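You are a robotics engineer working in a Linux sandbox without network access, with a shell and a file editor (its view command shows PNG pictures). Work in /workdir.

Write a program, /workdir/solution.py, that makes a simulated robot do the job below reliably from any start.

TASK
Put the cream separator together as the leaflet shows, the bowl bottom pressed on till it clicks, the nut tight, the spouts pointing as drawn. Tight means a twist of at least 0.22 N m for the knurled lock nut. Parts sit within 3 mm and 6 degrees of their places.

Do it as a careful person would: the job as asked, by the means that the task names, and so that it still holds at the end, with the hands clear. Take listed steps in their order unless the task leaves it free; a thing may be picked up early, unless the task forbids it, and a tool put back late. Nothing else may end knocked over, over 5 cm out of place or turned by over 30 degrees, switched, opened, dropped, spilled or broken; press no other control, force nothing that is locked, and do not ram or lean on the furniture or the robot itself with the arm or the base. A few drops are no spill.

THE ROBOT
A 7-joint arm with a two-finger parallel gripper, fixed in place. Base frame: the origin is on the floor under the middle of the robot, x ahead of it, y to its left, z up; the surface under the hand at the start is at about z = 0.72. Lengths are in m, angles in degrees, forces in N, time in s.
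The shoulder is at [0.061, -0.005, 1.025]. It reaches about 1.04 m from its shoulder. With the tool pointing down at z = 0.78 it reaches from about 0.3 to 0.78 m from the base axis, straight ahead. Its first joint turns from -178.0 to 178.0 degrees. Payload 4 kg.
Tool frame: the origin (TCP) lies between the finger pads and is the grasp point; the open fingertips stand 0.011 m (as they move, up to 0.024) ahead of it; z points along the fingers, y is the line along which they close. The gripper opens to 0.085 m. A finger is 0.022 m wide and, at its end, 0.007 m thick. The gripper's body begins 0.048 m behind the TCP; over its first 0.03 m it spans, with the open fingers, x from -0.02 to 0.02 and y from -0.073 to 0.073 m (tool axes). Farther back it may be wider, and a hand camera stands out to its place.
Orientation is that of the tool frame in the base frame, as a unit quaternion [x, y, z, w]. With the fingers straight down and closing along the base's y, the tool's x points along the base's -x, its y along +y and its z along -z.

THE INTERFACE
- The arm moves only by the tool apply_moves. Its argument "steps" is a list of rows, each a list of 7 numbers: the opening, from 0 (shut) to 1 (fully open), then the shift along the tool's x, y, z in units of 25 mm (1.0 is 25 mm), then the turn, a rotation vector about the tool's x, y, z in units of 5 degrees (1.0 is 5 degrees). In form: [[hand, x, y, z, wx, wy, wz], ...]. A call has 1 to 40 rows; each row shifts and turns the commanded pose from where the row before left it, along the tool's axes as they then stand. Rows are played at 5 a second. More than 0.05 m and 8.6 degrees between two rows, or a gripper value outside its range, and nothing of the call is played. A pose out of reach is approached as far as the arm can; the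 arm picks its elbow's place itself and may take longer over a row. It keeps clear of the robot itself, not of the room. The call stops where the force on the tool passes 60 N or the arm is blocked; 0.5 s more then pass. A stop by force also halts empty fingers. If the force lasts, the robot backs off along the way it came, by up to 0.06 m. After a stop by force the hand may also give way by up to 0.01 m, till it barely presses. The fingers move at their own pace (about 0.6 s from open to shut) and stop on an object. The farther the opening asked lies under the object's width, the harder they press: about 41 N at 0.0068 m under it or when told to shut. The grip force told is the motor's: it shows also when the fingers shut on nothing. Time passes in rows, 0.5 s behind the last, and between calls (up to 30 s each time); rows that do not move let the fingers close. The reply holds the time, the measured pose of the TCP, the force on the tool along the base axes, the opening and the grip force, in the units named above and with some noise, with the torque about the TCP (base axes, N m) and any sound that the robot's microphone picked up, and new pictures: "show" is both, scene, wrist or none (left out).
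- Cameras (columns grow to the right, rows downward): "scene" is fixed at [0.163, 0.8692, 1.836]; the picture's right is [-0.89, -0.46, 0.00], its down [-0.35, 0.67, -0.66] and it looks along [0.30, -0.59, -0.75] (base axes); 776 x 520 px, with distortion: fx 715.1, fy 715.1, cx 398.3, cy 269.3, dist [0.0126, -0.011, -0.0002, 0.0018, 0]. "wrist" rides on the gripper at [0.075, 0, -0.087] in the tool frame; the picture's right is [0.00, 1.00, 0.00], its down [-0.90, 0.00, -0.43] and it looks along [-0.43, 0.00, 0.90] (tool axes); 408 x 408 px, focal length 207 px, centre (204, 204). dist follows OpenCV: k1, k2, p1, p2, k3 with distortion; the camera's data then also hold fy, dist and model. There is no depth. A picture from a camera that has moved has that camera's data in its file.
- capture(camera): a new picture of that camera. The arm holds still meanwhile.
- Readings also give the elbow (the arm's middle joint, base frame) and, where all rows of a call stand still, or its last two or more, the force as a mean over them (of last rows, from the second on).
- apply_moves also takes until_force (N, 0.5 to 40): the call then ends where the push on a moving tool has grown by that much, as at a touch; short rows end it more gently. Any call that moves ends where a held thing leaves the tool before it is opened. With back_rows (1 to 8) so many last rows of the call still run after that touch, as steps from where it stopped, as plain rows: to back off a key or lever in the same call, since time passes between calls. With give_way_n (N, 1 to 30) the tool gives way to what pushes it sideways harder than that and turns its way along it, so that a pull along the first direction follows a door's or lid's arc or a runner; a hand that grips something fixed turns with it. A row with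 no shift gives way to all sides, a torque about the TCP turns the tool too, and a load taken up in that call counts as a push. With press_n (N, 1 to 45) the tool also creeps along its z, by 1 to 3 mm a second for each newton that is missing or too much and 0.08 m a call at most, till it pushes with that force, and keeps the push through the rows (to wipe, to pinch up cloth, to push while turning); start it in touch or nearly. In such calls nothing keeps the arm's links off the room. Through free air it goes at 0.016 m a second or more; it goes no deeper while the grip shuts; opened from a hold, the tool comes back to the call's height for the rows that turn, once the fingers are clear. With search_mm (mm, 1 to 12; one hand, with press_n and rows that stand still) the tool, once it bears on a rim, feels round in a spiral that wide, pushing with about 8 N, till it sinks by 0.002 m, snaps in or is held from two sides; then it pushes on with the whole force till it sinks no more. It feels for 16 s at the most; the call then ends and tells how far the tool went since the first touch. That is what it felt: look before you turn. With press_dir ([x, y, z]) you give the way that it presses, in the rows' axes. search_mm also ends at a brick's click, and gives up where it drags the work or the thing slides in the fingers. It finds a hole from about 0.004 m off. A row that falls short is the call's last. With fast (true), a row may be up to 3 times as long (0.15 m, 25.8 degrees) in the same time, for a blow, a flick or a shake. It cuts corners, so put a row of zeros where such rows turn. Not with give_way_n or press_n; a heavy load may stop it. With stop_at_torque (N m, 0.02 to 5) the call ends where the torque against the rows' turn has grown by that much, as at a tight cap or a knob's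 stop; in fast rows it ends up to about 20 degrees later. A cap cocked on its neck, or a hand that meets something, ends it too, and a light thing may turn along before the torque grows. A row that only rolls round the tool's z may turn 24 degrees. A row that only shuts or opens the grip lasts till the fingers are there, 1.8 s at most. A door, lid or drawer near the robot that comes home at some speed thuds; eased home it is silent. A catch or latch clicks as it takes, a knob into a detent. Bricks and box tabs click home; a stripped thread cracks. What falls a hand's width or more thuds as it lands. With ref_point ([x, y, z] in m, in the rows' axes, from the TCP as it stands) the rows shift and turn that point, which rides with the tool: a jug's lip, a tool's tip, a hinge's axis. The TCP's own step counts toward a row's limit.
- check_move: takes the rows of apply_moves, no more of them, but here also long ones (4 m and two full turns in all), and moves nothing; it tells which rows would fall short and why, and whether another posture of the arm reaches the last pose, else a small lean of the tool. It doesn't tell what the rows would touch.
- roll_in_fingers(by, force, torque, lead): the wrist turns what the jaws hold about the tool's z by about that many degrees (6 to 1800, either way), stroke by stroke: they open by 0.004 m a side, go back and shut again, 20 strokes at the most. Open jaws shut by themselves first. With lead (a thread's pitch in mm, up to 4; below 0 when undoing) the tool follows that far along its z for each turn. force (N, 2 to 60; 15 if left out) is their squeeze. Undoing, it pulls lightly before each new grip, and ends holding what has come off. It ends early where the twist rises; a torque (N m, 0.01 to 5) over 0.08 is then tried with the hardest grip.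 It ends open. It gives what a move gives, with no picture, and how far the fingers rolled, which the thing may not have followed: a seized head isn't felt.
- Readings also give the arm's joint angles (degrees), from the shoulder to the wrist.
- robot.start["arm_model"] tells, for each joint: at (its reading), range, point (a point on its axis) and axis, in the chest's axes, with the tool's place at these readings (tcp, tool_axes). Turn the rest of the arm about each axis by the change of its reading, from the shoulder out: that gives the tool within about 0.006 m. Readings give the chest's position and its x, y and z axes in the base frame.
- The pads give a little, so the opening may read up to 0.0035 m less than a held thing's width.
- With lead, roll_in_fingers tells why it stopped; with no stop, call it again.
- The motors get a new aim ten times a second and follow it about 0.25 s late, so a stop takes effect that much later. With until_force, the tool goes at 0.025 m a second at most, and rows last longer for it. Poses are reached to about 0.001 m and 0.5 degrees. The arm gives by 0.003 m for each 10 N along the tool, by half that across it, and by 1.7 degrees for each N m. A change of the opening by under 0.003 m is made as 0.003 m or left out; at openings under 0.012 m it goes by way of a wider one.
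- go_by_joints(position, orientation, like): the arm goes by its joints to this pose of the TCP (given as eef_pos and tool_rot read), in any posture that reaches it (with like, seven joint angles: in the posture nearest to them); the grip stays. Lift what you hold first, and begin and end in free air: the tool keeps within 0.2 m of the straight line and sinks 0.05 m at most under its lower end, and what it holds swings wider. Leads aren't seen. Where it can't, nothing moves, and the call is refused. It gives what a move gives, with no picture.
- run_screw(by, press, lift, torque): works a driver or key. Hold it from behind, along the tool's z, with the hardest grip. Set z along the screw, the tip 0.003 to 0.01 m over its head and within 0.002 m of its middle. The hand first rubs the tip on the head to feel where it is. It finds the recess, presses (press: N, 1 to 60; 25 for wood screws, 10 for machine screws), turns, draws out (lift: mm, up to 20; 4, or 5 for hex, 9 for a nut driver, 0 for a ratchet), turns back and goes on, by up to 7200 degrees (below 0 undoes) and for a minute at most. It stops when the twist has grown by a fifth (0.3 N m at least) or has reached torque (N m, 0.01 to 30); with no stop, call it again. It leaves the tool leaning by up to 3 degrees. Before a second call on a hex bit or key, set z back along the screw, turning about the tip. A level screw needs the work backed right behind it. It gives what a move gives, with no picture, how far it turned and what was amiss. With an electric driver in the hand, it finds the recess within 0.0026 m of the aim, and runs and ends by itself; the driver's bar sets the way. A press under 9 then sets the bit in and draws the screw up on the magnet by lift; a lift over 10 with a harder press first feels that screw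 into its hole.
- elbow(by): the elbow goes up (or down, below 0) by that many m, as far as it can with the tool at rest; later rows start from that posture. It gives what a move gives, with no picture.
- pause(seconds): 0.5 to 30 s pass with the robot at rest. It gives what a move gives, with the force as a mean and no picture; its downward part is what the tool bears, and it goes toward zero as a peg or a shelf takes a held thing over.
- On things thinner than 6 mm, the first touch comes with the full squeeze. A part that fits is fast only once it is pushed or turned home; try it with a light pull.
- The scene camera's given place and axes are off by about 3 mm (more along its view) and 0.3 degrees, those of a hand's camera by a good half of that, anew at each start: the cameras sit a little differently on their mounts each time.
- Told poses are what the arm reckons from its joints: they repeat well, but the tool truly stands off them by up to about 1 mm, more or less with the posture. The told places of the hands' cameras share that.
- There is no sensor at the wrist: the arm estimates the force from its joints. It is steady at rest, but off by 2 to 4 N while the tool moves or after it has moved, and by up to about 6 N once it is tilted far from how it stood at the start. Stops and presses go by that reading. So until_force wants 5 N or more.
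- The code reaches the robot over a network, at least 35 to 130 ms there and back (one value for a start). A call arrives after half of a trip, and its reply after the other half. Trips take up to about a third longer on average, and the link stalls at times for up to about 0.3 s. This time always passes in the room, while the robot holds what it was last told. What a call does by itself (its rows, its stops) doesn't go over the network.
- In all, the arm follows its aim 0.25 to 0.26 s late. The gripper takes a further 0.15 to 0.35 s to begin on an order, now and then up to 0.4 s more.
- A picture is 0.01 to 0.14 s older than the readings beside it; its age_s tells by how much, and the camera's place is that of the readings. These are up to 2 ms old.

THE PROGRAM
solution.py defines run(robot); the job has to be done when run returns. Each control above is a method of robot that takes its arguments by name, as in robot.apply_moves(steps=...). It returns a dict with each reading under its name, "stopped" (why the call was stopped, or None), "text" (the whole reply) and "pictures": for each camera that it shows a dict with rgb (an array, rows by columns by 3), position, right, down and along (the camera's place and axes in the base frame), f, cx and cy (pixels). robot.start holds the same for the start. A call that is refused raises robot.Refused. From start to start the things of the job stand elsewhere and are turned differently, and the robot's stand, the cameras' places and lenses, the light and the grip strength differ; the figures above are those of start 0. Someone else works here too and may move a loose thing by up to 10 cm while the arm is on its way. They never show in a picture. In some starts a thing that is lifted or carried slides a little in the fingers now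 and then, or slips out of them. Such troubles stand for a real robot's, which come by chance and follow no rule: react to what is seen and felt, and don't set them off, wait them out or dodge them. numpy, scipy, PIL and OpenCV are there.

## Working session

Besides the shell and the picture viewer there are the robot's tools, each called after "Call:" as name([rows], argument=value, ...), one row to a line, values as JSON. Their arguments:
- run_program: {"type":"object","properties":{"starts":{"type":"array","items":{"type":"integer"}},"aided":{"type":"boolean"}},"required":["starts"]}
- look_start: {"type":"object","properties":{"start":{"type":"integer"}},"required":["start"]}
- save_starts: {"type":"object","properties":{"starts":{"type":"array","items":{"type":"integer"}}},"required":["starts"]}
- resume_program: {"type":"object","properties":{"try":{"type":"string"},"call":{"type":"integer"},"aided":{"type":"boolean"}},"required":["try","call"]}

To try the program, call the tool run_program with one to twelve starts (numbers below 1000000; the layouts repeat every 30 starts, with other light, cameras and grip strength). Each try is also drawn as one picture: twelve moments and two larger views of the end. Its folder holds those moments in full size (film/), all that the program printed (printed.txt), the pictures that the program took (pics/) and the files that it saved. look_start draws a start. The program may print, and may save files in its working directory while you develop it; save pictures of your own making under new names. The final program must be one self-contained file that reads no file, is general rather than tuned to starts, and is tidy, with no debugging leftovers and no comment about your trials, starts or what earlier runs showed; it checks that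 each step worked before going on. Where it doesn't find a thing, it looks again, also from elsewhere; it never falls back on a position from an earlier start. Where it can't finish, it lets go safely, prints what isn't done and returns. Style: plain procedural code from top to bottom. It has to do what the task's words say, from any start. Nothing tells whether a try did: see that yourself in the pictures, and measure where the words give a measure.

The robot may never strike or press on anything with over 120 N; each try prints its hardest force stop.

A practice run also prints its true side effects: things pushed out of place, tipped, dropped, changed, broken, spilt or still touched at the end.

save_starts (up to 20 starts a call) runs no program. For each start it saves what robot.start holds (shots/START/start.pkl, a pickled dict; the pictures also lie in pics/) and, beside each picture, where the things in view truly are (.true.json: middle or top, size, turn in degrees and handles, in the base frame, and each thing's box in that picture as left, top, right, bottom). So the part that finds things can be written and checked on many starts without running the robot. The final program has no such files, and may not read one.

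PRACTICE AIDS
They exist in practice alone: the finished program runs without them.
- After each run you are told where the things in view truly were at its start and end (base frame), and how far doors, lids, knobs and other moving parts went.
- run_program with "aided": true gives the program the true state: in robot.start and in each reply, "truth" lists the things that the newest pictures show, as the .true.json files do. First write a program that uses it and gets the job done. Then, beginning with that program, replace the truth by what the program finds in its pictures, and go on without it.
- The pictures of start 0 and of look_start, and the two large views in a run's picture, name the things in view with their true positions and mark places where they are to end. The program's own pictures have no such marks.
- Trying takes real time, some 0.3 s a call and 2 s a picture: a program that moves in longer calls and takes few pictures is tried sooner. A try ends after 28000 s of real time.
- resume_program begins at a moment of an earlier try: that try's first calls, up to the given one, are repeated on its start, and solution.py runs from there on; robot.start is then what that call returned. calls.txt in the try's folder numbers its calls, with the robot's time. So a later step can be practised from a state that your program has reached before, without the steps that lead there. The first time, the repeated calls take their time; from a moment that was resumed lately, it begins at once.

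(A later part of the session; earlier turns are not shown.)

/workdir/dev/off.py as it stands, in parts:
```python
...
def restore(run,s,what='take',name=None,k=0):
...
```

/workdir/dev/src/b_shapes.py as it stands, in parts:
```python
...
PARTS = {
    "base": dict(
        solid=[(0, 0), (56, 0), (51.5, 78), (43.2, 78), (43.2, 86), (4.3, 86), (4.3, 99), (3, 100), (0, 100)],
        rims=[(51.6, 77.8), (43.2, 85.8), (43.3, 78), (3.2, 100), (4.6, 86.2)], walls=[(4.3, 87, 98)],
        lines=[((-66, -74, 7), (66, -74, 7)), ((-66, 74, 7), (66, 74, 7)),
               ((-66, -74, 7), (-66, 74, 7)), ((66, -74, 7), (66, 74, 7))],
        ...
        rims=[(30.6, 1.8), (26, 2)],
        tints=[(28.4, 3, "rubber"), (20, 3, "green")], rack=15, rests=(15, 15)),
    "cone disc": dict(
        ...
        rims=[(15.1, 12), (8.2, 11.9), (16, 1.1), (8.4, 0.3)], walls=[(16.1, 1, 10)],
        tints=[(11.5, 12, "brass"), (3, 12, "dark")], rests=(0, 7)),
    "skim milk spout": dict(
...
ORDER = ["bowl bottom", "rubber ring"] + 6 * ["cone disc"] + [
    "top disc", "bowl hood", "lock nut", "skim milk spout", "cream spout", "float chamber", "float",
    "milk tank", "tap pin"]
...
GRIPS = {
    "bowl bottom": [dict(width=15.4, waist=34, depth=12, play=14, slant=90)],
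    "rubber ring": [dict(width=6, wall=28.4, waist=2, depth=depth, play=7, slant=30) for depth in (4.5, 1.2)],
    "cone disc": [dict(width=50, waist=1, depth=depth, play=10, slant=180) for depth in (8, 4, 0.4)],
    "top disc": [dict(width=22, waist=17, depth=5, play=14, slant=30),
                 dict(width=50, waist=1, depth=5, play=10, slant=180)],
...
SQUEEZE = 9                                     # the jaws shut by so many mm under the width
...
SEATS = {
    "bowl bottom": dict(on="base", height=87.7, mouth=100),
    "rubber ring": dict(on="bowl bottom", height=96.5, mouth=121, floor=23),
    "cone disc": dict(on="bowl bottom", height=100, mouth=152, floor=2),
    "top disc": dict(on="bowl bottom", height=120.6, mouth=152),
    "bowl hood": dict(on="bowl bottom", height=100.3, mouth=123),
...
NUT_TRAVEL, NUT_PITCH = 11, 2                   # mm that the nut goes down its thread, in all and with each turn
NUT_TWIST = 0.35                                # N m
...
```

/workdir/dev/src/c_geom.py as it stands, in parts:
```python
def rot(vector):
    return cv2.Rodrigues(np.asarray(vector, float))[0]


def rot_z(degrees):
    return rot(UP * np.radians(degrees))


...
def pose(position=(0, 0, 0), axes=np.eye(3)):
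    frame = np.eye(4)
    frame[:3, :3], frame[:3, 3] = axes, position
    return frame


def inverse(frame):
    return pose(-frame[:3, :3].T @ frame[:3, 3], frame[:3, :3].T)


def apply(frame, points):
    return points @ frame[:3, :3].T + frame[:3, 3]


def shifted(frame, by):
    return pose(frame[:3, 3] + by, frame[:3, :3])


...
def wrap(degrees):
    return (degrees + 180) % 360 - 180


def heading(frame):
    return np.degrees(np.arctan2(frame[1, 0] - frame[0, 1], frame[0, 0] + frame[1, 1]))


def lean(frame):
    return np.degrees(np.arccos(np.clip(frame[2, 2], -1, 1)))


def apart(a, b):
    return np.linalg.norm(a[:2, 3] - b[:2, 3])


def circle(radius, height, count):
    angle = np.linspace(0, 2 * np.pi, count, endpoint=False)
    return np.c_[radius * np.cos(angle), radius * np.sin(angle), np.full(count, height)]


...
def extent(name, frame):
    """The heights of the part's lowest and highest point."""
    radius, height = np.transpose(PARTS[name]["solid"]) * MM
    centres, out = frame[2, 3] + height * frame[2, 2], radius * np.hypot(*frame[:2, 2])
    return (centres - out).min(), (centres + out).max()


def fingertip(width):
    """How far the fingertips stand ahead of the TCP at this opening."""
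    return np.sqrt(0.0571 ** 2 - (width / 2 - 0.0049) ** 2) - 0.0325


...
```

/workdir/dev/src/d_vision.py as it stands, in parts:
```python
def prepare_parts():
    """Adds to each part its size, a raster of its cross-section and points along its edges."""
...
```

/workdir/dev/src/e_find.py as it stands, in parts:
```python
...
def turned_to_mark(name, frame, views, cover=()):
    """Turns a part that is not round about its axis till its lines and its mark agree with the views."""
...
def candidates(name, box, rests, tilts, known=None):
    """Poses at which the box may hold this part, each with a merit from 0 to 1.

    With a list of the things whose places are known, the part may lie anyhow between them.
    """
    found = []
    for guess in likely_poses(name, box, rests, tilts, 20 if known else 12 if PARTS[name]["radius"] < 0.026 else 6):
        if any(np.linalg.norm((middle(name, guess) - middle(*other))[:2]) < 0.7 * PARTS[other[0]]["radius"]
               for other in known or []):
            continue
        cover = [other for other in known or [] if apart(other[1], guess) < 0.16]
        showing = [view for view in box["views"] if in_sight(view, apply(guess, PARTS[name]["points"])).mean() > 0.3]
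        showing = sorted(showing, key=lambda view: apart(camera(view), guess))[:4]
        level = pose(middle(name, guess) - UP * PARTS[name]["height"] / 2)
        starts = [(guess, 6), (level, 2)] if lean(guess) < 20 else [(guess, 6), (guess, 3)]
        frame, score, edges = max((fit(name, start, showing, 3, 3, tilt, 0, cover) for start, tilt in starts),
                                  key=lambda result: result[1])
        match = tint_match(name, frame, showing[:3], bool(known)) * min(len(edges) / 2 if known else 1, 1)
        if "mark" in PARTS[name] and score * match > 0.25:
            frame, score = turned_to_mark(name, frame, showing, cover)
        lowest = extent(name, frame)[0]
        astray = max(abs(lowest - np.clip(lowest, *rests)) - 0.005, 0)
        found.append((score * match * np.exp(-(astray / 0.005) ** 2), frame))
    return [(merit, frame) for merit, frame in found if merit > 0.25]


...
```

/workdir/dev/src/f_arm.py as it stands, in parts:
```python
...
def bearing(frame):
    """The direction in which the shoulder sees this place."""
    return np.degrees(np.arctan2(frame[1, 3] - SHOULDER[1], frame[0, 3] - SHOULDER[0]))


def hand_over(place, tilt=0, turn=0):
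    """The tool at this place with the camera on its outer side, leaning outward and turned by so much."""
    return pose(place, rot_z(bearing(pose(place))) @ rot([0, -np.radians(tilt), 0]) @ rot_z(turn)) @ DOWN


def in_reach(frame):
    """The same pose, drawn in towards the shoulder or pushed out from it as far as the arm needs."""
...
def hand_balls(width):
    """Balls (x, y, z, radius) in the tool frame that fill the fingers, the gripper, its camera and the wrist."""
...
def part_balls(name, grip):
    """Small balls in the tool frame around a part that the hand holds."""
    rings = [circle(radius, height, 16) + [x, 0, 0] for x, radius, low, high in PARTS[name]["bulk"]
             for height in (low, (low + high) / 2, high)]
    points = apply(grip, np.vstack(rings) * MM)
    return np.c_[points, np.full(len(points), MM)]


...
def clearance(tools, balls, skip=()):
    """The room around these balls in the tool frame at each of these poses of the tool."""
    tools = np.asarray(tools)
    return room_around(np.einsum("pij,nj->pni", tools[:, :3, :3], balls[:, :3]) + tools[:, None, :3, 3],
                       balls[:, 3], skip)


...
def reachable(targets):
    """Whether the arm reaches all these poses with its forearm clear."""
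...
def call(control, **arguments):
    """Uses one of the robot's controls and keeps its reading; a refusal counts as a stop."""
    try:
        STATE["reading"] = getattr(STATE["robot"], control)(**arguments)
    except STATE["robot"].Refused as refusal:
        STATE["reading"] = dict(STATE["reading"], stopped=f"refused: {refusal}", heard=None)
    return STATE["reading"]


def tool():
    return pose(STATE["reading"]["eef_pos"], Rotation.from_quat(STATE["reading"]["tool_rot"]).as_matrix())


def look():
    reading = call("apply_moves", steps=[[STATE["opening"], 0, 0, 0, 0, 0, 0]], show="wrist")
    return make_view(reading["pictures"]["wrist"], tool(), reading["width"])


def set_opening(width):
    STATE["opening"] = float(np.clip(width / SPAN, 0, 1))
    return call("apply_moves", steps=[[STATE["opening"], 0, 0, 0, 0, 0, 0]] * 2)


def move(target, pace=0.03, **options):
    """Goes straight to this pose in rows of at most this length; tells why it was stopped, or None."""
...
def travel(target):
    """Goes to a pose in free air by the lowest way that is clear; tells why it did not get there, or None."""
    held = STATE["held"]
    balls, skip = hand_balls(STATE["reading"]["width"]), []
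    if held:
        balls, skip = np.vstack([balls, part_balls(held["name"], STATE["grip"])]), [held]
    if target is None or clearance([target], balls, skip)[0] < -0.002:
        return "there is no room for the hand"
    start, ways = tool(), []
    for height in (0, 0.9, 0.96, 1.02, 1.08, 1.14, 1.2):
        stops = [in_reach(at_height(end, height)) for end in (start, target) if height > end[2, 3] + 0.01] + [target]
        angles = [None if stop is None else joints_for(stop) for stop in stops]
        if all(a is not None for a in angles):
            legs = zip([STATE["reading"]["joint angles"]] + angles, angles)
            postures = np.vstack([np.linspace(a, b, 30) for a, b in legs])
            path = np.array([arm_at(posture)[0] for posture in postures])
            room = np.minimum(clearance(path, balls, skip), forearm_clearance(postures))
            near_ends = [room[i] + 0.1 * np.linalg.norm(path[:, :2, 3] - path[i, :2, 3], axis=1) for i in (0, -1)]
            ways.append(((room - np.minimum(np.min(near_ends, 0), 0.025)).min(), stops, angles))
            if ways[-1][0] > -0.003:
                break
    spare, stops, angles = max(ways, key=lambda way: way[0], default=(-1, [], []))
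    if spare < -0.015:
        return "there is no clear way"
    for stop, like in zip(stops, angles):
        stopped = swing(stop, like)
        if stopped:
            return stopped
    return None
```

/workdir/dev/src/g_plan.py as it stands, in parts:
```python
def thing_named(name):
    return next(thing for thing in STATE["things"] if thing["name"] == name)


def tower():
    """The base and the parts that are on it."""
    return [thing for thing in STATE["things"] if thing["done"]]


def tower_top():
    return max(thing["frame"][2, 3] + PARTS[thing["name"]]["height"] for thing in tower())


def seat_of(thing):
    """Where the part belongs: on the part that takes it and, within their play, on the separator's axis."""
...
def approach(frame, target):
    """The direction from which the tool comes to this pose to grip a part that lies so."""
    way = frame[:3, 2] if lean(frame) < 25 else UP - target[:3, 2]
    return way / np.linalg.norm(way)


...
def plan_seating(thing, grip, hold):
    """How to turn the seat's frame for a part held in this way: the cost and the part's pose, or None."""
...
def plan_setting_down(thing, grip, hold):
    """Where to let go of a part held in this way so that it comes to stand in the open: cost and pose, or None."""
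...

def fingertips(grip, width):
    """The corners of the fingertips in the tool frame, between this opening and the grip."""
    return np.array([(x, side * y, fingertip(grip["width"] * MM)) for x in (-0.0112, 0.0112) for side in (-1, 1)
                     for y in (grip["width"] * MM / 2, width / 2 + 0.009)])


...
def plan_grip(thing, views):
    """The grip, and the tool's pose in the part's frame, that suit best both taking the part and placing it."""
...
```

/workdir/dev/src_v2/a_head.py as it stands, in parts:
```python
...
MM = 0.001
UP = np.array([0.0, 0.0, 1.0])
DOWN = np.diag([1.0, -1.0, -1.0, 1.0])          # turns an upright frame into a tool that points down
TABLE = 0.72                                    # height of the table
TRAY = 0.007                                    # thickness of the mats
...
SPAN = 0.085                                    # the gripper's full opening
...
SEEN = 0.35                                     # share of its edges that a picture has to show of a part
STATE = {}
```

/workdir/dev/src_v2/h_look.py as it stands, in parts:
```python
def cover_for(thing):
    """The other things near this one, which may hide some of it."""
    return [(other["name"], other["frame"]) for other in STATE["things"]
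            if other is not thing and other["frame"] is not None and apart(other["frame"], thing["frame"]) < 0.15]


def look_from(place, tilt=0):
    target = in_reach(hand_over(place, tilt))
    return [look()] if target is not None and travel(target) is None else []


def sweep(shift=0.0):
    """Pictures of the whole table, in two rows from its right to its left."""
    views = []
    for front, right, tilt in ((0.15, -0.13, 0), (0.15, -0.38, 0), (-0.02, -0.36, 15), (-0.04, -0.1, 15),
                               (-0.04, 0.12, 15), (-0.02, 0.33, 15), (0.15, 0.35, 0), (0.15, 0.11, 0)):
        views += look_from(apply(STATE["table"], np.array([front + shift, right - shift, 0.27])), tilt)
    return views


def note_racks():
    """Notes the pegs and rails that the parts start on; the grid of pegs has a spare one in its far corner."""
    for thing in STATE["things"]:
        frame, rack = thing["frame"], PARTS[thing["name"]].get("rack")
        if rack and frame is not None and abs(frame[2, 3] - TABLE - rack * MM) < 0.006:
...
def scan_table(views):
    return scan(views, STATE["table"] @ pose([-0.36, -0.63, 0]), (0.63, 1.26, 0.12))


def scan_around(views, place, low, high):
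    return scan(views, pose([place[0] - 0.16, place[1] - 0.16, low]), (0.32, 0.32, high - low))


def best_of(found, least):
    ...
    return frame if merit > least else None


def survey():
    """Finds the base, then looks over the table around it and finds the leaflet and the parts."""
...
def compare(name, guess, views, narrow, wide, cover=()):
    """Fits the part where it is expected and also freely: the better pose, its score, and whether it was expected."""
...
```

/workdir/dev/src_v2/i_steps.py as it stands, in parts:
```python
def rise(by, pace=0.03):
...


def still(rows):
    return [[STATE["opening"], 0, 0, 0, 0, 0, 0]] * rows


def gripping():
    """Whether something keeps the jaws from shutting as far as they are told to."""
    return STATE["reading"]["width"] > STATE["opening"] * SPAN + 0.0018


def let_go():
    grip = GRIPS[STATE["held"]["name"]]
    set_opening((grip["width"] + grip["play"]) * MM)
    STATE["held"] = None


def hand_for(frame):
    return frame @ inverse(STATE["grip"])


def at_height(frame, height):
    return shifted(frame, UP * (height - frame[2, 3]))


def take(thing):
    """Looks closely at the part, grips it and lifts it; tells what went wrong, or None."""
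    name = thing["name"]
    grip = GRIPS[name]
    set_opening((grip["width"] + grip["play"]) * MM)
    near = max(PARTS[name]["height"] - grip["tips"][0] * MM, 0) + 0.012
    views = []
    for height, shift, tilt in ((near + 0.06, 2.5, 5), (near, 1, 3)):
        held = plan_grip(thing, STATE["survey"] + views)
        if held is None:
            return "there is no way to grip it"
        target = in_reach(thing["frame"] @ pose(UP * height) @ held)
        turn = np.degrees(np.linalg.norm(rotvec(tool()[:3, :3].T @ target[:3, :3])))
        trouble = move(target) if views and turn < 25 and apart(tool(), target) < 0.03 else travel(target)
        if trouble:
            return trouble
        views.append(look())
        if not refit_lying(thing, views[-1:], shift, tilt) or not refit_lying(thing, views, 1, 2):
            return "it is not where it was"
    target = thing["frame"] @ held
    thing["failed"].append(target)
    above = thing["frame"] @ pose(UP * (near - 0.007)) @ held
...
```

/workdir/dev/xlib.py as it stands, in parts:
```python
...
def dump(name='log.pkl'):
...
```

```bash
cd /workdir/dev; ls -la src; for f in src/*.py; do python3 -c "import ast,sys;ast.parse(open('$f').read())" || echo BAD $f; done; grep -n "^def " src/g_plan.py src/f_arm.py src/e_find.py src/c_geom.py | cut -d: -f3 | tr '\n' ' '; echo; cat src/h_look.py | sed -n 28,200p
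```

```text
total 96
drwxr-xr-x 2 agent agent  4096 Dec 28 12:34 .
drwxr-xr-x 5 agent agent  4096 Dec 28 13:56 ..
-rw-r--r-- 1 agent agent  1374 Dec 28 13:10 a_head.py
-rw-r--r-- 1 agent agent  9566 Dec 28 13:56 b_shapes.py
-rw-r--r-- 1 agent agent  2346 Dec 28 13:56 c_geom.py
-rw-r--r-- 1 agent agent 11725 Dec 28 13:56 d_vision.py
-rw-r--r-- 1 agent agent 11534 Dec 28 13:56 e_find.py
-rw-r--r-- 1 agent agent  9482 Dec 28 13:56 f_arm.py
-rw-r--r-- 1 agent agent  8442 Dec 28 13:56 g_plan.py
-rw-r--r-- 1 agent agent  8474 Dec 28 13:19 h_look.py
-rw-r--r-- 1 agent agent  8163 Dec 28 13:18 i_steps.py
def thing_named(name) def tower() def tower_top() def seat_of(thing) def on_tower(thing) def holds(frame, grip, tilt, side) def approach(frame, target) def crowding(gap) def twisting(tools) def clearance_at_tower(tools, width, thing) def plan_seating(thing, grip, hold) def plan_setting_down(thing, grip, hold) def fingertips(grip, width) def ground_gap(thing, tools, corners, views) def cost_of_taking(thing, grip, tools, views) def plan_grip(thing, views) def arm_at(angles) def joints_for(target) def bearing(frame) def hand_over(place, tilt=0, turn=0) def in_reach(frame) def hand_balls(width) def part_balls(name, grip) def room_around(centres, radii, skip=()) def clearance(tools, balls, skip=()) def forearm_clearance(postures) def reachable(targets) def call(control, **arguments) def tool() def look() def set_opening(width) def move(target, pace=0.03, **options) def feel(control, **arguments) def swing(target, angles) def travel(target) def likeness(rgb, tint) def colours_at(points, views, cover) def tint_match(name, frame, views, anyhow) def turned_to_mark(name, frame, views, cover=()) def scan(views, corner, size) def paired(a, b) def leanings(tilts) def outline_from_above(name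, turn) def likely_poses(name, box, rests, tilts, count) def candidates(name, box, rests, tilts, known=None) def find_parts(names, box) def find_leaflet(views, base) def rot(vector) def rot_z(degrees) def rotvec(matrix) def pose(position=(0, 0, 0), axes=np.eye(3)) def inverse(frame) def apply(frame, points) def shifted(frame, by) def at_height(frame, height) def wrap(degrees) def heading(frame) def lean(frame) def apart(a, b) def circle(radius, height, count) def middle(name, frame) def extent(name, frame) def fingertip(width) def hand_boxes(width) 
    discs = [thing["frame"] for thing in STATE["things"] if thing["name"] == "cone disc" and thing["frame"] is not None]
    if discs:
        corner = np.min([(inverse(STATE["table"]) @ frame)[:2, 3] for frame in discs], 0)
        STATE["racks"].append(dict(name="peg", frame=STATE["table"] @ pose([*corner, 0])))


def scan_table(views):
    return scan(views, STATE["table"] @ pose([-0.36, -0.63, 0]), (0.63, 1.26, 0.12))


def scan_around(views, place, low, high):
    return scan(views, pose([place[0] - 0.16, place[1] - 0.16, low]), (0.32, 0.32, high - low))


def best_of(found, least):
    merit, frame = max(found, key=lambda candidate: candidate[0], default=(0, None))
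    return frame if merit > least else None


def survey():
    """Finds the base, then looks over the table around it and finds the leaflet and the parts."""
    views, base = [], None
    for x, y in ((0.45, 0.1), (0.45, -0.15), (0.35, 0.35), (0.55, 0.0), (0.35, -0.3)):
        views += look_from([x, y, 1.03], 8)
        if views:
            calibrate(views)
            box = scan(views, pose([0.25, -0.45, TABLE]), (0.6, 0.95, 0.1))
            base = best_of(candidates("base", box, tilts=(0,)), SEEN)
        if base is not None:
            break
    else:
        return "the base was not found"
    STATE["table"] = pose([*base[:2, 3], TABLE], rot_z(heading(base)))
    scene = make_view(STATE["robot"].start["pictures"]["scene"])
    STATE["leaflet"] = find_leaflet(views + [scene], STATE["table"])
    for shift in (0, 0.06):
        views += sweep(shift)
        calibrate(views)
        frames = find_parts(["base"] + ORDER, scan_table(views))
        STATE["leaflet"] = find_leaflet(views + [scene], STATE["table"])
        if all(frame is not None for frame in frames):
            break
    for thing, frame in zip(STATE["things"], frames):
        thing["frame"] = frame
    base = thing_named("base")["frame"] = base if frames[0] is None else frames[0]
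    STATE["table"] = pose([*base[:2, 3], TABLE], rot_z(heading(base)))
    STATE["survey"] = views
    note_racks()
    return None


def compare(name, guess, views, narrow, wide, cover=()):
    """Fits the part where it is expected and also freely: the better pose, its score, and whether it was expected."""
    spin = 2 * ("mark" in PARTS[name])
    near, near_score, _ = fit(name, guess, views, *narrow, spin, cover)
    free, free_score, _ = max((fit(name, guess, views, *np.multiply(wide, scale), spin, cover) for scale in (0.4, 1)),
                              key=lambda result: result[1])
    return (near, near_score, True) if near_score > free_score - 0.07 else (free, free_score, False)


def refit_lying(thing, views, shift, tilt):
    """Fits a thing that lies about; takes it to lie level on the table, a mat or its rack if that fits as well."""
    name = thing["name"]
    frame, score, _ = fit(name, thing["frame"], views, shift, 2, tilt, 2 * ("mark" in PARTS[name]), cover_for(thing))
    level = min(TABLE + np.array([0, TRAY, PARTS[name].get("rack", 0) * MM]), key=lambda z: abs(z - frame[2, 3]))
    guess = pose([*frame[:2, 3], level], rot_z(heading(frame)))
    flat, flat_score, _ = fit(name, guess, views, 1.5, 0.2, 0.2, "mark" in PARTS[name], cover_for(thing))
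    if max(score, flat_score) > SEEN:
        thing["frame"] = flat if flat_score > score - 0.04 else frame
    return max(score, flat_score) > SEEN


def refit_held(view):
    """Measures where the held part sits in the hand."""
    thing = STATE["held"]
    frame, score, _ = compare(thing["name"], view["tool"] @ STATE["grip"], [view], (1, 0.8, 0.4), (3, 6, 8))
    if score > 0.3:
        thing["frame"], STATE["grip"] = frame, inverse(view["tool"]) @ frame
    return score > 0.3


def refit_support(support, view):
    """Measures the part of the separator that is to take the held one."""
    cover = [(STATE["held"]["name"], view["tool"] @ STATE["grip"])] + cover_for(support)
    level = pose(support["frame"][:3, 3], rot_z(heading(support["frame"])))
    frame, score, _ = fit(support["name"], level, [view], 2, 0.2, 0.1, 2 * ("mark" in PARTS[support["name"]]), cover)
    if score > SEEN:
        support["frame"] = frame
    return score > SEEN


def look_around(place, height):
    """Pictures of a place from three sides."""
    views = []
    for back, left in ((-0.05, 0), (0.02, -0.09), (0.02, 0.09)):
        views += look_from([*place[:2], height] + rot_z(bearing(pose(place))) @ [back, left, 0], 8)
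    return views


def find_tower():
    """Looks for the separator after it has been moved, and moves all its parts along."""
    mark = [thing for thing in tower() if PARTS[thing["name"]]["radius"] > 0.05][-1]
    name, old = mark["name"], mark["frame"]
    views = []
    for height in (0.16, 0.24):
        views += look_around(old[:3, 3], tower_top() + height)
        box = scan_around(views, old[:3, 3], old[2, 3], old[2, 3] + PARTS[name]["height"] + 0.01)
        frame = best_of(candidates(name, box, (old[2, 3], old[2, 3]), (0,)), 0.25)
        if frame is not None:
            turn = wrap(heading(frame) - heading(old)) * ("mark" in PARTS[name])
            change = pose([*frame[:2, 3], 0], rot_z(turn)) @ pose([*-old[:2, 3], 0])
            for thing in tower():
                thing["frame"] = change @ thing["frame"]
            return True
    return False


def unclaimed(found):
    """Those candidates that are not where another thing is known to be."""
    others = [other for other in STATE["things"] if other["frame"] is not None]
    return [(merit, frame) for merit, frame in found
            if all(apart(frame, other["frame"]) > 0.8 * PARTS[other["name"]]["radius"] for other in others)]


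def find_again(thing):
    """Looks for a part near where it was last, then all over the table; it may lie askew on other things."""
    name, last = thing["name"], thing["frame"]
    thing["frame"] = None
    set_opening(SPAN)
    for shift in (None, 0.03, -0.03) if last is not None else (0.03, -0.03):
        views = look_around(last[:3, 3], 0.96) if shift is None else sweep(shift)
        box = scan_around(views, last[:3, 3], TABLE, TABLE + 0.14) if shift is None else scan_table(views)
        found = unclaimed(candidates(name, box, (TABLE, TABLE + 0.036), (0, 9, 18, 27, 36)))
        thing["frame"] = best_of(found, 0.3)
        if thing["frame"] is not None:
            STATE["survey"] += views
            return True
    return False


def sits_right(thing, views):
    """Whether the views show the part in its seat; notes where they show it."""
    name = thing["name"]
    seat = thing["frame"] = shifted(seat_of(thing), -UP * NUT_TRAVEL * MM * (name == "lock nut"))
    frame, score, expected = compare(name, seat, views, (1, 1, 0.5), (3, 5, 6), cover_for(thing))
    aslant = lean(frame) * PARTS[name]["radius"] > 0.13 or abs(wrap(heading(frame) - heading(seat))) > 4
    seated = score > SEEN and (expected or not aslant and apart(frame, seat) < 0.0028 and (frame - seat)[2, 3] < 0.003)
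    thing["frame"] = pose([*frame[:2, 3], seat[2, 3]], rot_z(heading(frame))) if seated else frame
    return seated
```

```bash
cd /workdir/dev; cat > ed.py <<'P'
def sub(f,a,b):
    t=open('/workdir/dev/src/'+f).read();assert t.count(a)==1,(f,a,t.count(a));open('/workdir/dev/src/'+f,'w').write(t.replace(a,b))
def between(f,a,b,new):
    t=open('/workdir/dev/src/'+f).read();i=t.index(a);j=t.index(b,i) if b else len(t);open('/workdir/dev/src/'+f,'w').write(t[:i]+new+t[j:])
P
python3 - <<'P'
from ed import *
sub('e_find.py','''20 if known else 12 if''','''20 if anyhow else 12 if''')
sub('e_find.py','''    found = []
    for guess in likely_poses''','''    found, anyhow = [], known is not None
    for guess in likely_poses''')
sub('e_find.py','bool(known)) * min(len(edges) / 2 if known else 1, 1)','anyhow) * min(len(edges) / 2 if anyhow else 1, 1)')
sub('b_shapes.py','rack=15, rests=(15, 15))','rack=15, rests=(15, 15), reversible=True)')
sub('b_shapes.py','(3, 12, "dark")], rests=(0, 7))','(3, 12, "dark")], rests=(0, 7), reversible=True)')
sub('f_arm.py','''    rings = [circle(radius, height, 16) + [x, 0, 0] for x, radius, low, high in PARTS[name]["bulk"]
             for height in (low, (low + high) / 2, high)]
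    points = apply(grip, np.vstack(rings) * MM)
    return np.c_[points, np.full(len(points), MM)]
''','''    rings = [circle(radius, height, 16) + [x, 0, 0] for x, radius, low, high in PARTS[name]["bulk"]
             for height in (low, (low + high) / 2, high)]
    points = apply(grip, np.vstack([np.zeros(3), *rings]) * MM)
    return np.c_[points, np.full(len(points), MM)]
''')
sub('f_arm.py','def forearm_clearance(','''def hand_clearance(tools, width=None):
    """The room around the hand and what it holds at each of these poses."""
    balls, held = hand_balls(width or STATE["reading"]["width"]), STATE["held"]
    if held:
        balls = np.vstack([balls, part_balls(held["name"], STATE["grip"])])
    return clearance(tools, balls, [held])


def forearm_clearance(''')
sub('f_arm.py','''    held = STATE["held"]
    balls, skip = hand_balls(STATE["reading"]["width"]), []
    if held:
        balls, skip = np.vstack([balls, part_balls(held["name"], STATE["grip"])]), [held]
    if target is None or clearance([target], balls, skip)[0] < -0.002:''','''    if target is None or hand_clearance([target])[0] < -0.002:''')
sub('f_arm.py','clearance(path, balls, skip), forearm','hand_clearance(path), forearm')
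sub('f_arm.py','''heard=None)
    return STATE["reading"]''','''heard=None)
    STATE["sounds"] += STATE["reading"].get("heard") or ""
    return STATE["reading"]''')
sub('f_arm.py','''def set_opening(width):
    STATE["opening"] = float(np.clip(width / SPAN, 0, 1))
    return call("apply_moves", steps=[[STATE["opening"], 0, 0, 0, 0, 0, 0]] * 2)
''','''def set_opening(width):
    opening = float(np.clip(width / SPAN, 0, 1))
    if opening != STATE["opening"]:
        STATE["opening"] = opening
        call("apply_moves", steps=still(2))
''')
sub('f_arm.py','''def look():
    reading = call("apply_moves", steps=[[STATE["opening"], 0, 0, 0, 0, 0, 0]], show="wrist")''','''def still(rows):
    return [[STATE["opening"], 0, 0, 0, 0, 0, 0]] * rows


def look():
    reading = call("apply_moves", steps=still(1), show="wrist")''')
sub('f_arm.py','def feel(','''def rise(by, pace=0.03, **options):
    return move(shifted(STATE["aim"], UP * by), pace, **options)


def back_off():
    """Goes straight up till the hand, with what it holds or else wide open, is clear of everything."""
    heights = np.arange(0.04, 0.2, 0.01)
    room = hand_clearance([shifted(tool(), UP * height) for height in heights], None if STATE["held"] else SPAN)
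    return rise(heights[np.argmax(room >= min(0.012, room.max()))], 0.02)


def feel(''')

between('h_look.py','def look_from(','def sweep(','''def look_from(place, tilt=0):
    """A picture with the hand at this place, or as far over it as it needs for room."""
    for extra in np.arange(0, 0.25, 0.03):
        target = in_reach(hand_over(place + UP * extra, tilt))
        if target is not None and hand_clearance([target])[0] > 0.025 and reachable([target]):
            return [look()] if travel(target) is None else []
    return []


def look_around(place, height):
    """Pictures of a place from four sides."""
    views = []
    for out, left, tilt in ((-0.13, 0, 20), (-0.04, -0.1, 10), (0.04, 0, 0), (-0.04, 0.1, 10)):
        views += look_from([*place[:2], height] + rot_z(bearing(pose(place))) @ [out, left, 0], tilt)
    return views


''')
sub('h_look.py','candidates("base", box, tilts=(0,))','candidates("base", box, (TABLE, TABLE), (0,))')
between('h_look.py','def compare(',None,'''def compare(name, guess, views, narrow, wide, cover=()):
    """Fits the part where it is expected and also freely: the better pose, its score, and whether it was expected."""
    near, near_score, _ = fit(name, guess, views, *narrow, 0, cover)
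    free, free_score, _ = max((fit(name, guess, views, *np.multiply(wide, scale), 0, cover) for scale in (0.4, 1)),
                              key=lambda result: result[1])
    return (near, near_score, True) if near_score > free_score - 0.07 else (free, free_score, False)


def refit_lying(thing, views, shift, tilt):
    """Fits a thing that lies about; takes it to lie level on the table, a mat or its rack if that fits as well."""
    name, cover, spin = thing["name"], cover_for(thing), 2 * ("mark" in PARTS[thing["name"]])
    frame, score, _ = fit(name, thing["frame"], views, shift, 2, tilt, spin, cover)
    if lean(frame) < 20:
        levels = [TABLE, TABLE + TRAY, TABLE + PARTS[name].get("rack", 0) * MM, seat_of(thing)[2, 3]]
        guess = pose([*frame[:2, 3], min(levels, key=lambda z: abs(z - frame[2, 3]))], rot_z(heading(frame)))
        flat, flat_score, _ = fit(name, guess, views, 1.5, 0.2, 0.2, spin / 2, cover)
        if flat_score > score - 0.04:
            frame, score = flat, flat_score
    if score > SEEN:
        thing["frame"] = shifted(frame, UP * max(TABLE - extent(name, frame)[0], 0))
    return score > SEEN


def refit_held(view):
    """Measures where the held part sits in the hand, in which it may have slid or swung."""
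    thing = STATE["held"]
    name, expected = thing["name"], view["tool"] @ STATE["grip"]
    frame, score, _ = compare(name, expected, [view], (1, 0.8, 0.4), (3, 6, 8))
    if score < 0.5:
        pads = view["tool"] @ pose(UP * 0.015)
        guesses = [expected @ pose(-UP * slide) for slide in np.arange(0.01, PARTS[name]["height"] / 2 + 0.015, 0.01)]
        guesses += [pads @ pose(axes=rot([0, swing, 0])) @ inverse(pads) @ expected for swing in (-0.5, -0.25, 0.25, 0.5)]
        other, other_score, _ = max((fit(name, guess, [view], 3, 5, 6) for guess in guesses), key=lambda f: f[1])
        if other_score > score + 0.08:
            frame, score = other, other_score
    if score > 0.3:
        thing["frame"], STATE["grip"] = frame, inverse(view["tool"]) @ frame
    return score > 0.3


def move_tower(change):
    for thing in tower():
        thing["frame"] = change @ thing["frame"]


def refit_support(support, view):
    """Measures the part of the separator that is to take the held one."""
    cover = [(STATE["held"]["name"], view["tool"] @ STATE["grip"])] + cover_for(support)
    old = pose(support["frame"][:3, 3], rot_z(heading(support["frame"])))
    frame, score, _ = fit(support["name"], old, [view], 2, 0.2, 0.1, support["name"] == "base", cover)
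    shift = (frame - old)[:3, 3] * [1, 1, 0]
    if score > SEEN and np.linalg.norm(shift) > 0.0025:
        move_tower(pose(shift))
    elif score > SEEN:
        support["frame"] = shifted(frame, -shift / 2)
    return score > SEEN


def find_tower():
    """Looks for the separator after it has been moved, and moves all its parts along."""
    mark = [thing for thing in tower() if PARTS[thing["name"]]["radius"] > 0.05][-1]
    name, old = mark["name"], mark["frame"]
    views = []
    for height in (0.16, 0.24):
        views += look_around(old[:3, 3], tower_top() + height)
        box = scan_around(views, old[:3, 3], old[2, 3], old[2, 3] + PARTS[name]["height"] + 0.01)
        frame = best_of(candidates(name, box, (old[2, 3], old[2, 3]), (0,)), 0.25)
        if frame is not None:
            turn = wrap(heading(frame) - heading(old)) * ("mark" in PARTS[name])
            move_tower(pose([*frame[:2, 3], 0], rot_z(turn)) @ pose([*-old[:2, 3], 0]))
            return True
    return False


def sits_at(thing, seat, views):
    """Whether the views show the part in this seat; notes where they show it."""
    name, thing["frame"] = thing["name"], seat
    frame, score, expected = compare(name, seat, views, (1, 1, 0.5), (3, 5, 6), cover_for(thing))
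    close = apart(frame, seat) < 0.0028 and (frame - seat)[2, 3] < 0.003 and lean(frame) * PARTS[name]["radius"] < 0.13
    seated = score > SEEN and (expected or close)
    thing["frame"] = pose([*frame[:2, 3], seat[2, 3]], rot_z(heading(seat))) if seated else frame
    return seated


def find_among(thing, box, rests, others):
    """Looks for the part in the box, whichever way up it lies among these other things."""
    known = [(other["name"], other["frame"]) for other in others if other["frame"] is not None]
    leans = [range(0, 49, 12), range(60, 97, 12), range(108, 181, 12)][:2 if "reversible" in PARTS[thing["name"]] else 3]
    thing["frame"] = best_of([found for tilts in leans for found in candidates(thing["name"], box, rests, tilts, known)],
                             SEEN)
    return thing["frame"] is not None


def find_on_tower(thing):
    """Looks whether the part has come to lie in its seat, or askew over it."""
    seat = seat_of(thing)
    top = max(tower_top(), seat[2, 3])
    views = look_around(seat[:3, 3], top + PARTS[thing["name"]]["height"] + 0.04)
    if sits_at(thing, seat, views):
        thing["seated"] = thing["name"] != "bowl bottom"
        return True
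    box = scan_around(views, seat[:3, 3], seat[2, 3] - 0.006, top + PARTS[thing["name"]]["height"] + 0.03)
    return find_among(thing, box, (seat[2, 3] - 0.003, top), [])


def find_again(thing):
    """Looks for a part around where it was last, on the separator if it was lost there, then all over the table."""
    last, thing["frame"], thing["seated"] = thing["frame"], None, False
    set_opening(SPAN)
    for shift in (None, 0.03, -0.03) if last is not None else (0.03, -0.03):
        views = look_around(last[:3, 3], 0.93) if shift is None else sweep(shift)
        box = scan_around(views, last[:3, 3], TABLE, TABLE + 0.14) if shift is None else scan_table(views)
        if find_among(thing, box, (TABLE, TABLE + 0.033), STATE["things"]):
            STATE["survey"] += views
            return True
        if shift is None and apart(last, seat_of(thing)) < 0.06 and find_on_tower(thing):
            return True
    return False
''')
open('src/i_steps.py','w').write('''def gripping():
    """Whether something keeps the jaws from shutting as far as they are told to."""
    return STATE["reading"]["width"] > STATE["opening"] * SPAN + 0.0013


def open_for(grip):
    set_opening((grip["width"] + grip["play"]) * MM)


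def let_go():
    STATE["held"]["frame"] = tool() @ STATE["grip"]
    open_for(STATE["jaws"])
    STATE["held"] = None


def hand_for(frame):
    return frame @ inverse(STATE["grip"])


def grasp(thing):
    """Looks closely at the part and grips it; tells what went wrong, or None."""
    name, views = thing["name"], []
    for extra, shift, tilt in ((0.06, 2.5, 5), (0, 1, 3)):
        grip, hold = plan_grip(thing, STATE["survey"] + views)
        if grip is None:
            return "there is no way to grip it"
        open_for(grip)
        target = thing["frame"] @ hold
        way = approach(thing["frame"], target)
        sunk = extent(name, thing["frame"])[1] - apply(target, fingertips(grip))[:, 2].min()
        near = (max(sunk, 0) + 0.012) / way[2]
        above = in_reach(shifted(target, way * (near + extra)))
        close_by = views and above is not None and np.allclose(tool()[:3, :3], above[:3, :3], atol=0.4)
        trouble = move(above) if close_by and apart(tool(), above) < 0.05 else travel(above)
        if trouble:
            return trouble
        views.append(look())
        if not refit_lying(thing, views[-1:], shift, tilt) or not refit_lying(thing, views, 1, 2):
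            return "it is not where it was"
    target = thing["frame"] @ hold
    thing["tried"].append(target)
    above = shifted(target, way * (near - 0.007))
    move(above)
    if move(target, 0.005, until_force=7) and (tool() - target)[:3, 3] @ way > 0.0035:
        move(above)
        return "the fingers met something"
    set_opening((grip["width"] - SQUEEZE) * MM)
    if not gripping():
        open_for(grip)
        move(above)
        return "the fingers missed it"
    STATE.update(held=thing, jaws=grip, grip=inverse(tool()) @ thing["frame"])
    return None


def lift(thing):
    """Lifts the gripped part clear and measures it in the hand; tells what went wrong, or None."""
    way = thing["frame"][:3, 2] if lean(thing["frame"]) < 25 else UP
    trouble = move(shifted(tool(), way * 0.03), 0.008) or back_off()
    return trouble or (None if gripping() and refit_held(look()) else "it is not in the hand")


def set_down(thing):
    """Lets go of the held part on a free stretch of the table; tells what is to be done about it."""
    plan = plan_setting_down(thing, STATE["jaws"], inverse(STATE["grip"]))
    trouble = travel(shifted(hand_for(plan[1]), UP * 0.06)) if plan else "there is no place to set it down"
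    if trouble:
        return trouble
    move(hand_for(plan[1]), 0.005, until_force=7)
    let_go()
    return "it was set down to be taken anew"


def carry_over_seat(thing):
    """Brings the held part beside its seat and measures both; tells what went wrong, or None."""
    name = thing["name"]
    for found_anew in (False, True):
        plan = plan_seating(thing, STATE["jaws"], inverse(STATE["grip"]))
        if plan is None:
            return set_down(thing)
        seat = plan[1]
        STATE["turn"] = pose(axes=rot_z(heading(seat) - heading(seat_of(thing))))
        aside = (seat - hand_for(seat) @ STATE["eye"])[:3, 3] * [1, 1, 0]
        hover = shifted(at_height(seat, tower_top() + 0.035), aside / np.linalg.norm(aside) * PARTS[name]["radius"])
        trouble = travel(in_reach(hand_for(hover)))
        if trouble:
            return trouble
        view = look()
        if not gripping() or not refit_held(view):
            return "it is not in the hand"
        if refit_support(thing_named(SEATS[name]["on"]), view) or found_anew:
            return None
        if not find_tower():
            return "the separator was not found"


def lower(thing):
    """Lowers the held part into its seat by feel; tells what went wrong, or None."""
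    name = thing["name"]
    seat = seat_of(thing) @ STATE["turn"]
    mouth = TABLE + SEATS[name]["mouth"] * MM
    trouble = move(hand_for(at_height(seat, tower_top() + 0.016)))
    if trouble or not gripping() or not refit_held(look()):
        return trouble or "it is not in the hand"
    tips = apply(inverse(STATE["grip"]), fingertips(STATE["jaws"]))[:, 2].min()
    lowest = seat[2, 3] + SEATS[name].get("floor", -100) * MM - tips
    end = max(lowest, seat[2, 3] - 0.006)
    stages = [(height, 0.005) for height in (tower_top() + 0.008, mouth + 0.003) if height > end] + [(end, 0.002)]
    STATE["sounds"] = ""
    touched = any(move(hand_for(at_height(seat, height)), pace, until_force=7) for height, pace in stages)
    for _ in range(2):
        if not gripping():
            return "it is not in the hand"
        if (tool() @ STATE["grip"])[2, 3] < max(lowest, seat[2, 3]) + 0.003:
            return None if touched or name != "bowl bottom" else "there is nothing under it"
        feel("apply_moves", steps=still(10), press_n=10, search_mm=3, press_dir=list(tool()[:3, :3].T @ -UP))
        move(at_height(STATE["aim"], hand_for(at_height(seat, end))[2, 3]), 0.002, until_force=7)
    return "it did not go into its seat"


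def press_home(bowl):
    """Presses the held bowl bottom on till it clicks; tells what went wrong, or None."""
    for deeper in (0, 0, 0.003):
        feel("apply_moves", steps=still(12), press_n=45, press_dir=list(tool()[:3, :3].T @ -UP))
        if deeper:
            rise(-deeper, 0.001)
        if "snap" in STATE["sounds"] or "click" in STATE["sounds"]:
            bowl["fast"] = True
            return None
    return "it did not click"


def put(thing):
    """Seats the held part and lets go of it; tells what went wrong, or None."""
    trouble = carry_over_seat(thing) or lower(thing) or (press_home(thing) if thing["name"] == "bowl bottom" else None)
    if not trouble:
        let_go()
    return trouble


def check(thing, seat):
    """Takes the hand away and looks, from all sides if in doubt, whether the part sits in this seat."""
    top = max(tower_top(), seat[2, 3] + PARTS[thing["name"]]["height"])
    rise(0.03, 0.01)
    rise(max(top + 0.04 - tool()[2, 3], 0.005))
    seated = sits_at(thing, seat, [look()]) or sits_at(thing, seat, look_around(seat[:3, 3], top + 0.04))
    return None if seated else "it does not sit right"


def tighten(nut):
    """Screws down the nut that sits on its thread; tells what went wrong, or None."""
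    grip, seat = GRIPS[nut["name"]][0], seat_of(nut)
    place = seat[:3, 3] + UP * (0.004 + fingertip(grip["width"] * MM))
    open_for(grip)
    trouble = travel(hand_over(place + UP * 0.025))
    if trouble:
        return trouble
    move(hand_over(place), 0.005, until_force=7)
    if nut["fast"]:
        feel("roll_in_fingers", by=-400, force=40, lead=-NUT_PITCH)
    for _ in range(6):
        stopped = feel("roll_in_fingers", by=1800, force=15, torque=NUT_TWIST, lead=NUT_PITCH)["stopped"]
        if stopped and "torque" in stopped:
            nut["fast"] = True
            return check(nut, shifted(seat, -UP * NUT_TRAVEL * MM))
        height = max(tool()[2, 3], place[2] - (NUT_TRAVEL + 2) * MM)
        move(pose([*place[:2], height], rot_z(heading(tool() @ DOWN))) @ DOWN, 0.005)
    return "it did not get tight"


def point(spout):
    """Turns a seated spout till it points as drawn; tells what went wrong, or None."""
    name, seat = spout["name"], seat_of(spout)
    over = apply(seat, np.array([0.06, 0, PARTS[name]["height"] + 0.07])) - rot_z(bearing(seat))[:, 0] * 0.06
    for _ in range(4):
        frame, score = turned_to_mark(name, spout["frame"], look_from(over, 10), cover_for(spout))
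        if score < SEEN:
            return "it does not sit right"
        spout["frame"] = pose(spout["frame"][:3, 3], rot_z(heading(frame)))
        if abs(wrap(heading(frame) - heading(seat))) < 2.5:
            return None
        trouble = grasp(spout)
        if trouble:
            return trouble
        off = wrap(heading(spout["frame"]) - heading(seat))
        for turn in np.linspace(off, 0, int(abs(off) / 8) + 2):
            move(hand_for(seat @ pose(UP * MM, rot_z(turn))), 0.003, until_force=10)
        move(hand_for(shifted(seat, -UP * MM)), 0.002, until_force=7)
        let_go()
        trouble = check(spout, seat)
        if trouble:
            return trouble
    return "it does not point as drawn"


def one_go(thing):
    """Does all that is still to do for this part; tells what went wrong, or None."""
    name, trouble = thing["name"], None
    if not thing["seated"] and not thing["fast"]:
        trouble = None if STATE["held"] else grasp(thing) or lift(thing)
        trouble = trouble or put(thing) or check(thing, seat_of(thing))
    if name == "bowl bottom" and thing["fast"]:
        thing["frame"] = seat_of(thing) if trouble else thing["frame"]
        return None
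    if name == "lock nut":
        return trouble or tighten(thing)
    return trouble or (point(thing) if "points" in SEATS[name] else None)


def mount(thing):
    """Brings the part to its place, starting over after a mishap; tells why it could not, or None."""
    trouble = "it was not found" if thing["frame"] is None else None
    for _ in range(12):
        held_before = STATE["held"]
        if trouble and not held_before and not thing["fast"] and not find_again(thing):
            return "it was not found"
        trouble = one_go(thing)
        if trouble is None:
            thing["done"] = True
            return None
        print(f"{thing['name']}: {trouble}")
        if STATE["held"] and not gripping():
            let_go()
            thing["frame"] = at_height(thing["frame"], TABLE)
        back_off()
        if STATE["held"] and held_before:
            set_down(thing)
            back_off()
    return trouble


def withdraw():
    """Sets down what the hand still holds, and takes the hand away from the work."""
    if STATE["held"]:
        set_down(STATE["held"])
    if STATE["held"]:
        move(at_height(tool(), TABLE), 0.005, until_force=7)
        let_go()
    back_off()
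    travel(in_reach(hand_over(tool()[:3, 3] + rot_z(bearing(tool())) @ [-0.15, 0, 0])))


def run(robot):
    prepare_parts()
    things = [dict(name=name, frame=None, seated=False, fast=False, done=name == "base", tried=[])
              for name in ["base"] + ORDER]
    STATE.update(robot=robot, reading=robot.start, things=things, racks=[], mount=np.eye(4), leaflet=None,
                 held=None, opening=1.0, sounds="")
    STATE["aim"] = tool()
    trouble = survey()
    for thing in things[1:]:
        trouble = trouble or mount(thing)
    withdraw()
    left = [thing["name"] for thing in things if not thing["done"]]
    print(f"Not done: {', '.join(left)} ({trouble})." if trouble else "The separator is put together.")
''')
sub('g_plan.py','''def fingertips(grip, width):
    """The corners of the fingertips in the tool frame, between this opening and the grip."""
    return np.array([(x, side * y, fingertip(grip["width"] * MM)) for x in (-0.0112, 0.0112) for side in (-1, 1)
                     for y in (grip["width"] * MM / 2, width / 2 + 0.009)])''','''def fingertips(grip):
    """The corners of the area in the tool frame that the fingertips sweep as they take this grip."""
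    return np.array([(x, side * y * MM, fingertip(grip["width"] * MM)) for x in (-0.0112, 0.0112) for side in (-1, 1)
                     for y in (grip["width"] / 2, (grip["width"] + grip["play"]) / 2 + 9)])''')
sub('g_plan.py','fingertips(grip, width)','fingertips(grip)')
P
cat > hook.py <<'P'


# ---- development logging ----
import pickle as _pk, time as _tm
_L=[];_N=[0];_T={}
def _f(f): return f"({f[0,3]*1000:.1f},{f[1,3]*1000:.1f},{f[2,3]*1000:.1f})l{lean(f):.1f}h{heading(f):.0f}"
def _say(*a): _L.append(('say',' '.join(str(x) for x in a)))
def _slim(r): return {k:({c:{a:b for a,b in p.items() if a!='rgb'} for c,p in v.items()} if k=='pictures' and v else v) for k,v in r.items()}
_call=call
def call(control,**a):
    r=_call(control,**a);_N[0]+=1
    _L.append(('call',_N[0],control,a,_slim(r)))
    return r
_mv=make_view
def make_view(*a,**k): return dict(_mv(*a,**k),n=_N[0])
_fit=fit
def fit(name,guess,views,*a,**k):
    r=_fit(name,guess,views,*a,**k)
    if not _T.get('quiet'): _L.append(('fit',name,guess,[v.get('n') for v in views],a,k,r[0],r[1],STATE['mount']))
    return r
def _wrap(n,quiet=False,res=lambda r:r,always=False):
    f=globals()[n]
    def g(*a,**k):
        q=_T.get('quiet');_T['quiet']=quiet or q
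        nm=a[0]['name'] if a and isinstance(a[0],dict) and 'name' in a[0] else a[0] if a and isinstance(a[0],str) else ''
        if not quiet: _L.append(('enter',n,nm,_N[0],_pk.dumps({x:y for x,y in STATE.items() if x not in('robot','reading','survey')})))
        t=_tm.process_time();r=f(*a,**k);_T['quiet']=q
        if not q or always: _say(n,nm,'->',res(r),f'cpu {_tm.process_time()-t:.1f}')
        if n in('mount','survey'): _pk.dump(_L,open('log.pkl','wb'))
        return r
    globals()[n]=g
for _n in 'survey grasp lift put set_down check tighten point find_again find_on_tower find_tower sits_at mount'.split(): _wrap(_n)
_wrap('calibrate',True);_wrap('find_parts',True,lambda r:[None if f is None else _f(f) for f in r]);_wrap('find_leaflet',True,_f)
_wrap('plan_grip',True,lambda r:None if r[0] is None else f"w{r[0]['width']} d{r[0]['depth']} "+_f(r[1]@DOWN))
_wrap('plan_setting_down',True,lambda r:r and (round(float(r[0]),1),_f(r[1])))
_wrap('turned_to_mark',True,lambda r:(_f(r[0]),round(heading(r[0]),1),round(r[1],2)))
_wrap('candidates',True,lambda r:[(round(float(m),2),_f(f)) for m,f in sorted(r,key=lambda c:-c[0])[:3]])
_run=run
def run(robot):
    _L.append(('call',0,'start',{},_slim(robot.start)))
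    try: _run(robot)
    finally: _pk.dump(_L,open('log.pkl','wb'))
P
cat > t20.py <<'P'
"""offline plan test: plan every part of logged runs, upright and in fallen poses"""
from off import *
import time
def fresh(run,s,name):
    d,L,W,R,n=restore(run,s,'mount',name)
    for t in STATE['things']: t.update(tried=[],seated=False,fast=False)
    STATE['sounds']='';return next(t for t in STATE['things'] if t['name']==name and not t['done'])
if __name__=='__main__':
  for s in sys.argv[1:]:
    o=[]
    for nm in dict.fromkeys(ORDER):
        th=fresh(19,s,nm);t=time.time();g,h=plan_grip(th,STATE['survey'])
        o.append(f"{nm[:8]}:"+('NONE' if g is None else f"d{g['depth']}/{lean(h@DOWN):.0f}"+('' if plan_seating(th,g,h) else 'SD'))+f"({time.time()-t:.1f})")
    print(s,*o,flush=True)
P
python3 t20.py 0 1 2 5 & python3 t20.py 8 9 10 13; wait; (python3 t15.py 19:8 19:9 19:0 2>&1 | cut -c1-300) & python3 t15.py 19:10 19:13 18:6 2>&1 | cut -c1-300; wait
```

```text
0 bowl bot:d12/0(0.1) rubber r:d4.5/0(0.3) cone dis:d8/0(0.4) top disc:d5/0(0.3) bowl hoo:d8/0(0.2) lock nut:d4.5/0(0.5) skim mil:d8/0(2.6) cream sp:d9/0(0.2) float ch:d11/0(0.2) float:d6/0(0.3) milk tan:d12/30(0.6) tap pin:d9/0(0.2)
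8 bowl bot:d12/0(0.2) rubber r:d4.5/0(0.3) cone dis:d8/0(0.5) top disc:d5/10(0.3) bowl hoo:d8/0(0.4) lock nut:d1/10(0.9) skim mil:d8/0(2.7) cream sp:d9/0(0.3) float ch:d11/0(0.2) float:d6/0(0.4) milk tan:d12/0(0.2) tap pin:d9/0(0.2)
1 bowl bot:d12/0(0.1) rubber r:d4.5/0(0.3) cone dis:d8/0(0.4) top disc:d5/0(0.3) bowl hoo:d8/0(0.2) lock nut:d1/0(0.7) skim mil:d8/0(2.7) cream sp:d9/0(0.3) float ch:d11/0(0.2) float:d1.5/10(0.5) milk tan:d12/30(0.6) tap pin:d9/0(0.2)
9 bowl bot:d12/0(0.1) rubber r:d4.5/0(0.3) cone dis:d8/0(0.4) top disc:d5/30(0.3) bowl hoo:d8/0(0.2) lock nut:d4.5/30(0.9) skim mil:d8/0(1.6) cream sp:d9/0(4.0) float ch:d11/0(0.2) float:d6/10(0.4) milk tan:d12/0(0.2) tap pin:d9/0(0.2)
2 bowl bot:d12/0(0.1) rubber r:d4.5/0(0.5) cone dis:d8/0(0.4) top disc:d5/0(0.3) bowl hoo:d8/0(0.2) lock nut:d1/0(0.6) skim mil:d8/0(2.8) cream sp:d9/0(2.2) float ch:d11/0(0.2) float:d1.5/0(0.5) milk tan:d12/0(0.2) tap pin:d9/0(0.2)
5 bowl bot:d12/0(0.1) rubber r:d4.5/0(0.3) cone dis:d8/0(0.4) top disc:d5/0(0.3) bowl hoo:d8/0(0.2) lock nut:d4.5/0(0.6) skim mil:d8/0(2.6) cream sp:d9/0(1.6) float ch:d11/0(0.2) float:d6/10(0.3) milk tan:d12/0(0.2) tap pin:d9/0(0.2)
10 bowl bot:d12/0(0.1) rubber r:d4.5/0(0.4) cone dis:d8/0(0.4) top disc:d5/0(0.3) bowl hoo:d8/0(0.2) lock nut:d1/0(0.7) skim mil:d8/0(7.8) cream sp:d9/0(1.9) float ch:d11/20(0.2) float:d6/0(0.3) milk tan:d12/20(0.3) tap pin:d9/0(0.2)
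13 bowl bot:d12/0(0.1) rubber r:d4.5/0(0.4) cone dis:d8/0(0.4) top disc:d5/10(0.3) bowl hoo:d8/0(0.2) lock nut:d4.5/15(0.7) skim mil:d8/0(2.7) cream sp:d9/0(0.2) float ch:d11/0(0.2) float:d6/10(0.5) milk tan:d12/30(0.6) tap pin:d9/0(0.2)
19:10 38+28s ['bowl bottom e999 m0.46/0.27 l1', 'lock nut e999 m0.53/0.00 l2', 'tap pin e1 m0.38/0.00 l1']
19:13 35+31s ['bowl bottom e999 m0.56/0.26 l1', 'cone disc e2 m0.63/0.55 l2', 'cone disc e3 m0.62/0.55 l1', 'cone disc e2 m0.65/0.55 l1', 'cone disc e2 m0.61/0.55 l1', 'lock nut e999 m0.60/0.00 l5', 'tap pin e4 m0.40/0.00 l1']
18:6 36+33s ['base MISSING', 'bowl bottom e999 m0.55/0.00 l1', 'lock nut e999 m0.44/0.00 l15', 'skim milk spout e1 m0.41/0.00 l0', 'float chamber e2 m0.44/0.43 l1', 'tap pin e1 m0.37/0.00 l0']
19:8 41+32s ['bowl bottom MISSING', 'top disc e1 m0.61/0.51 l2', 'lock nut e999 m0.49/0.00 l0']
19:9 39+30s ['bowl bottom e999 m0.49/0.00 l1', 'lock nut e999 m0.57/0.28 l8', 'tap pin e1 m0.43/0.00 l1']
19:0 37+26s ['bowl bottom e999 m0.59/0.35 l1', 'lock nut e999 m0.65/0.00 l0', 'tap pin e1 m0.41/0.00 l0']
```

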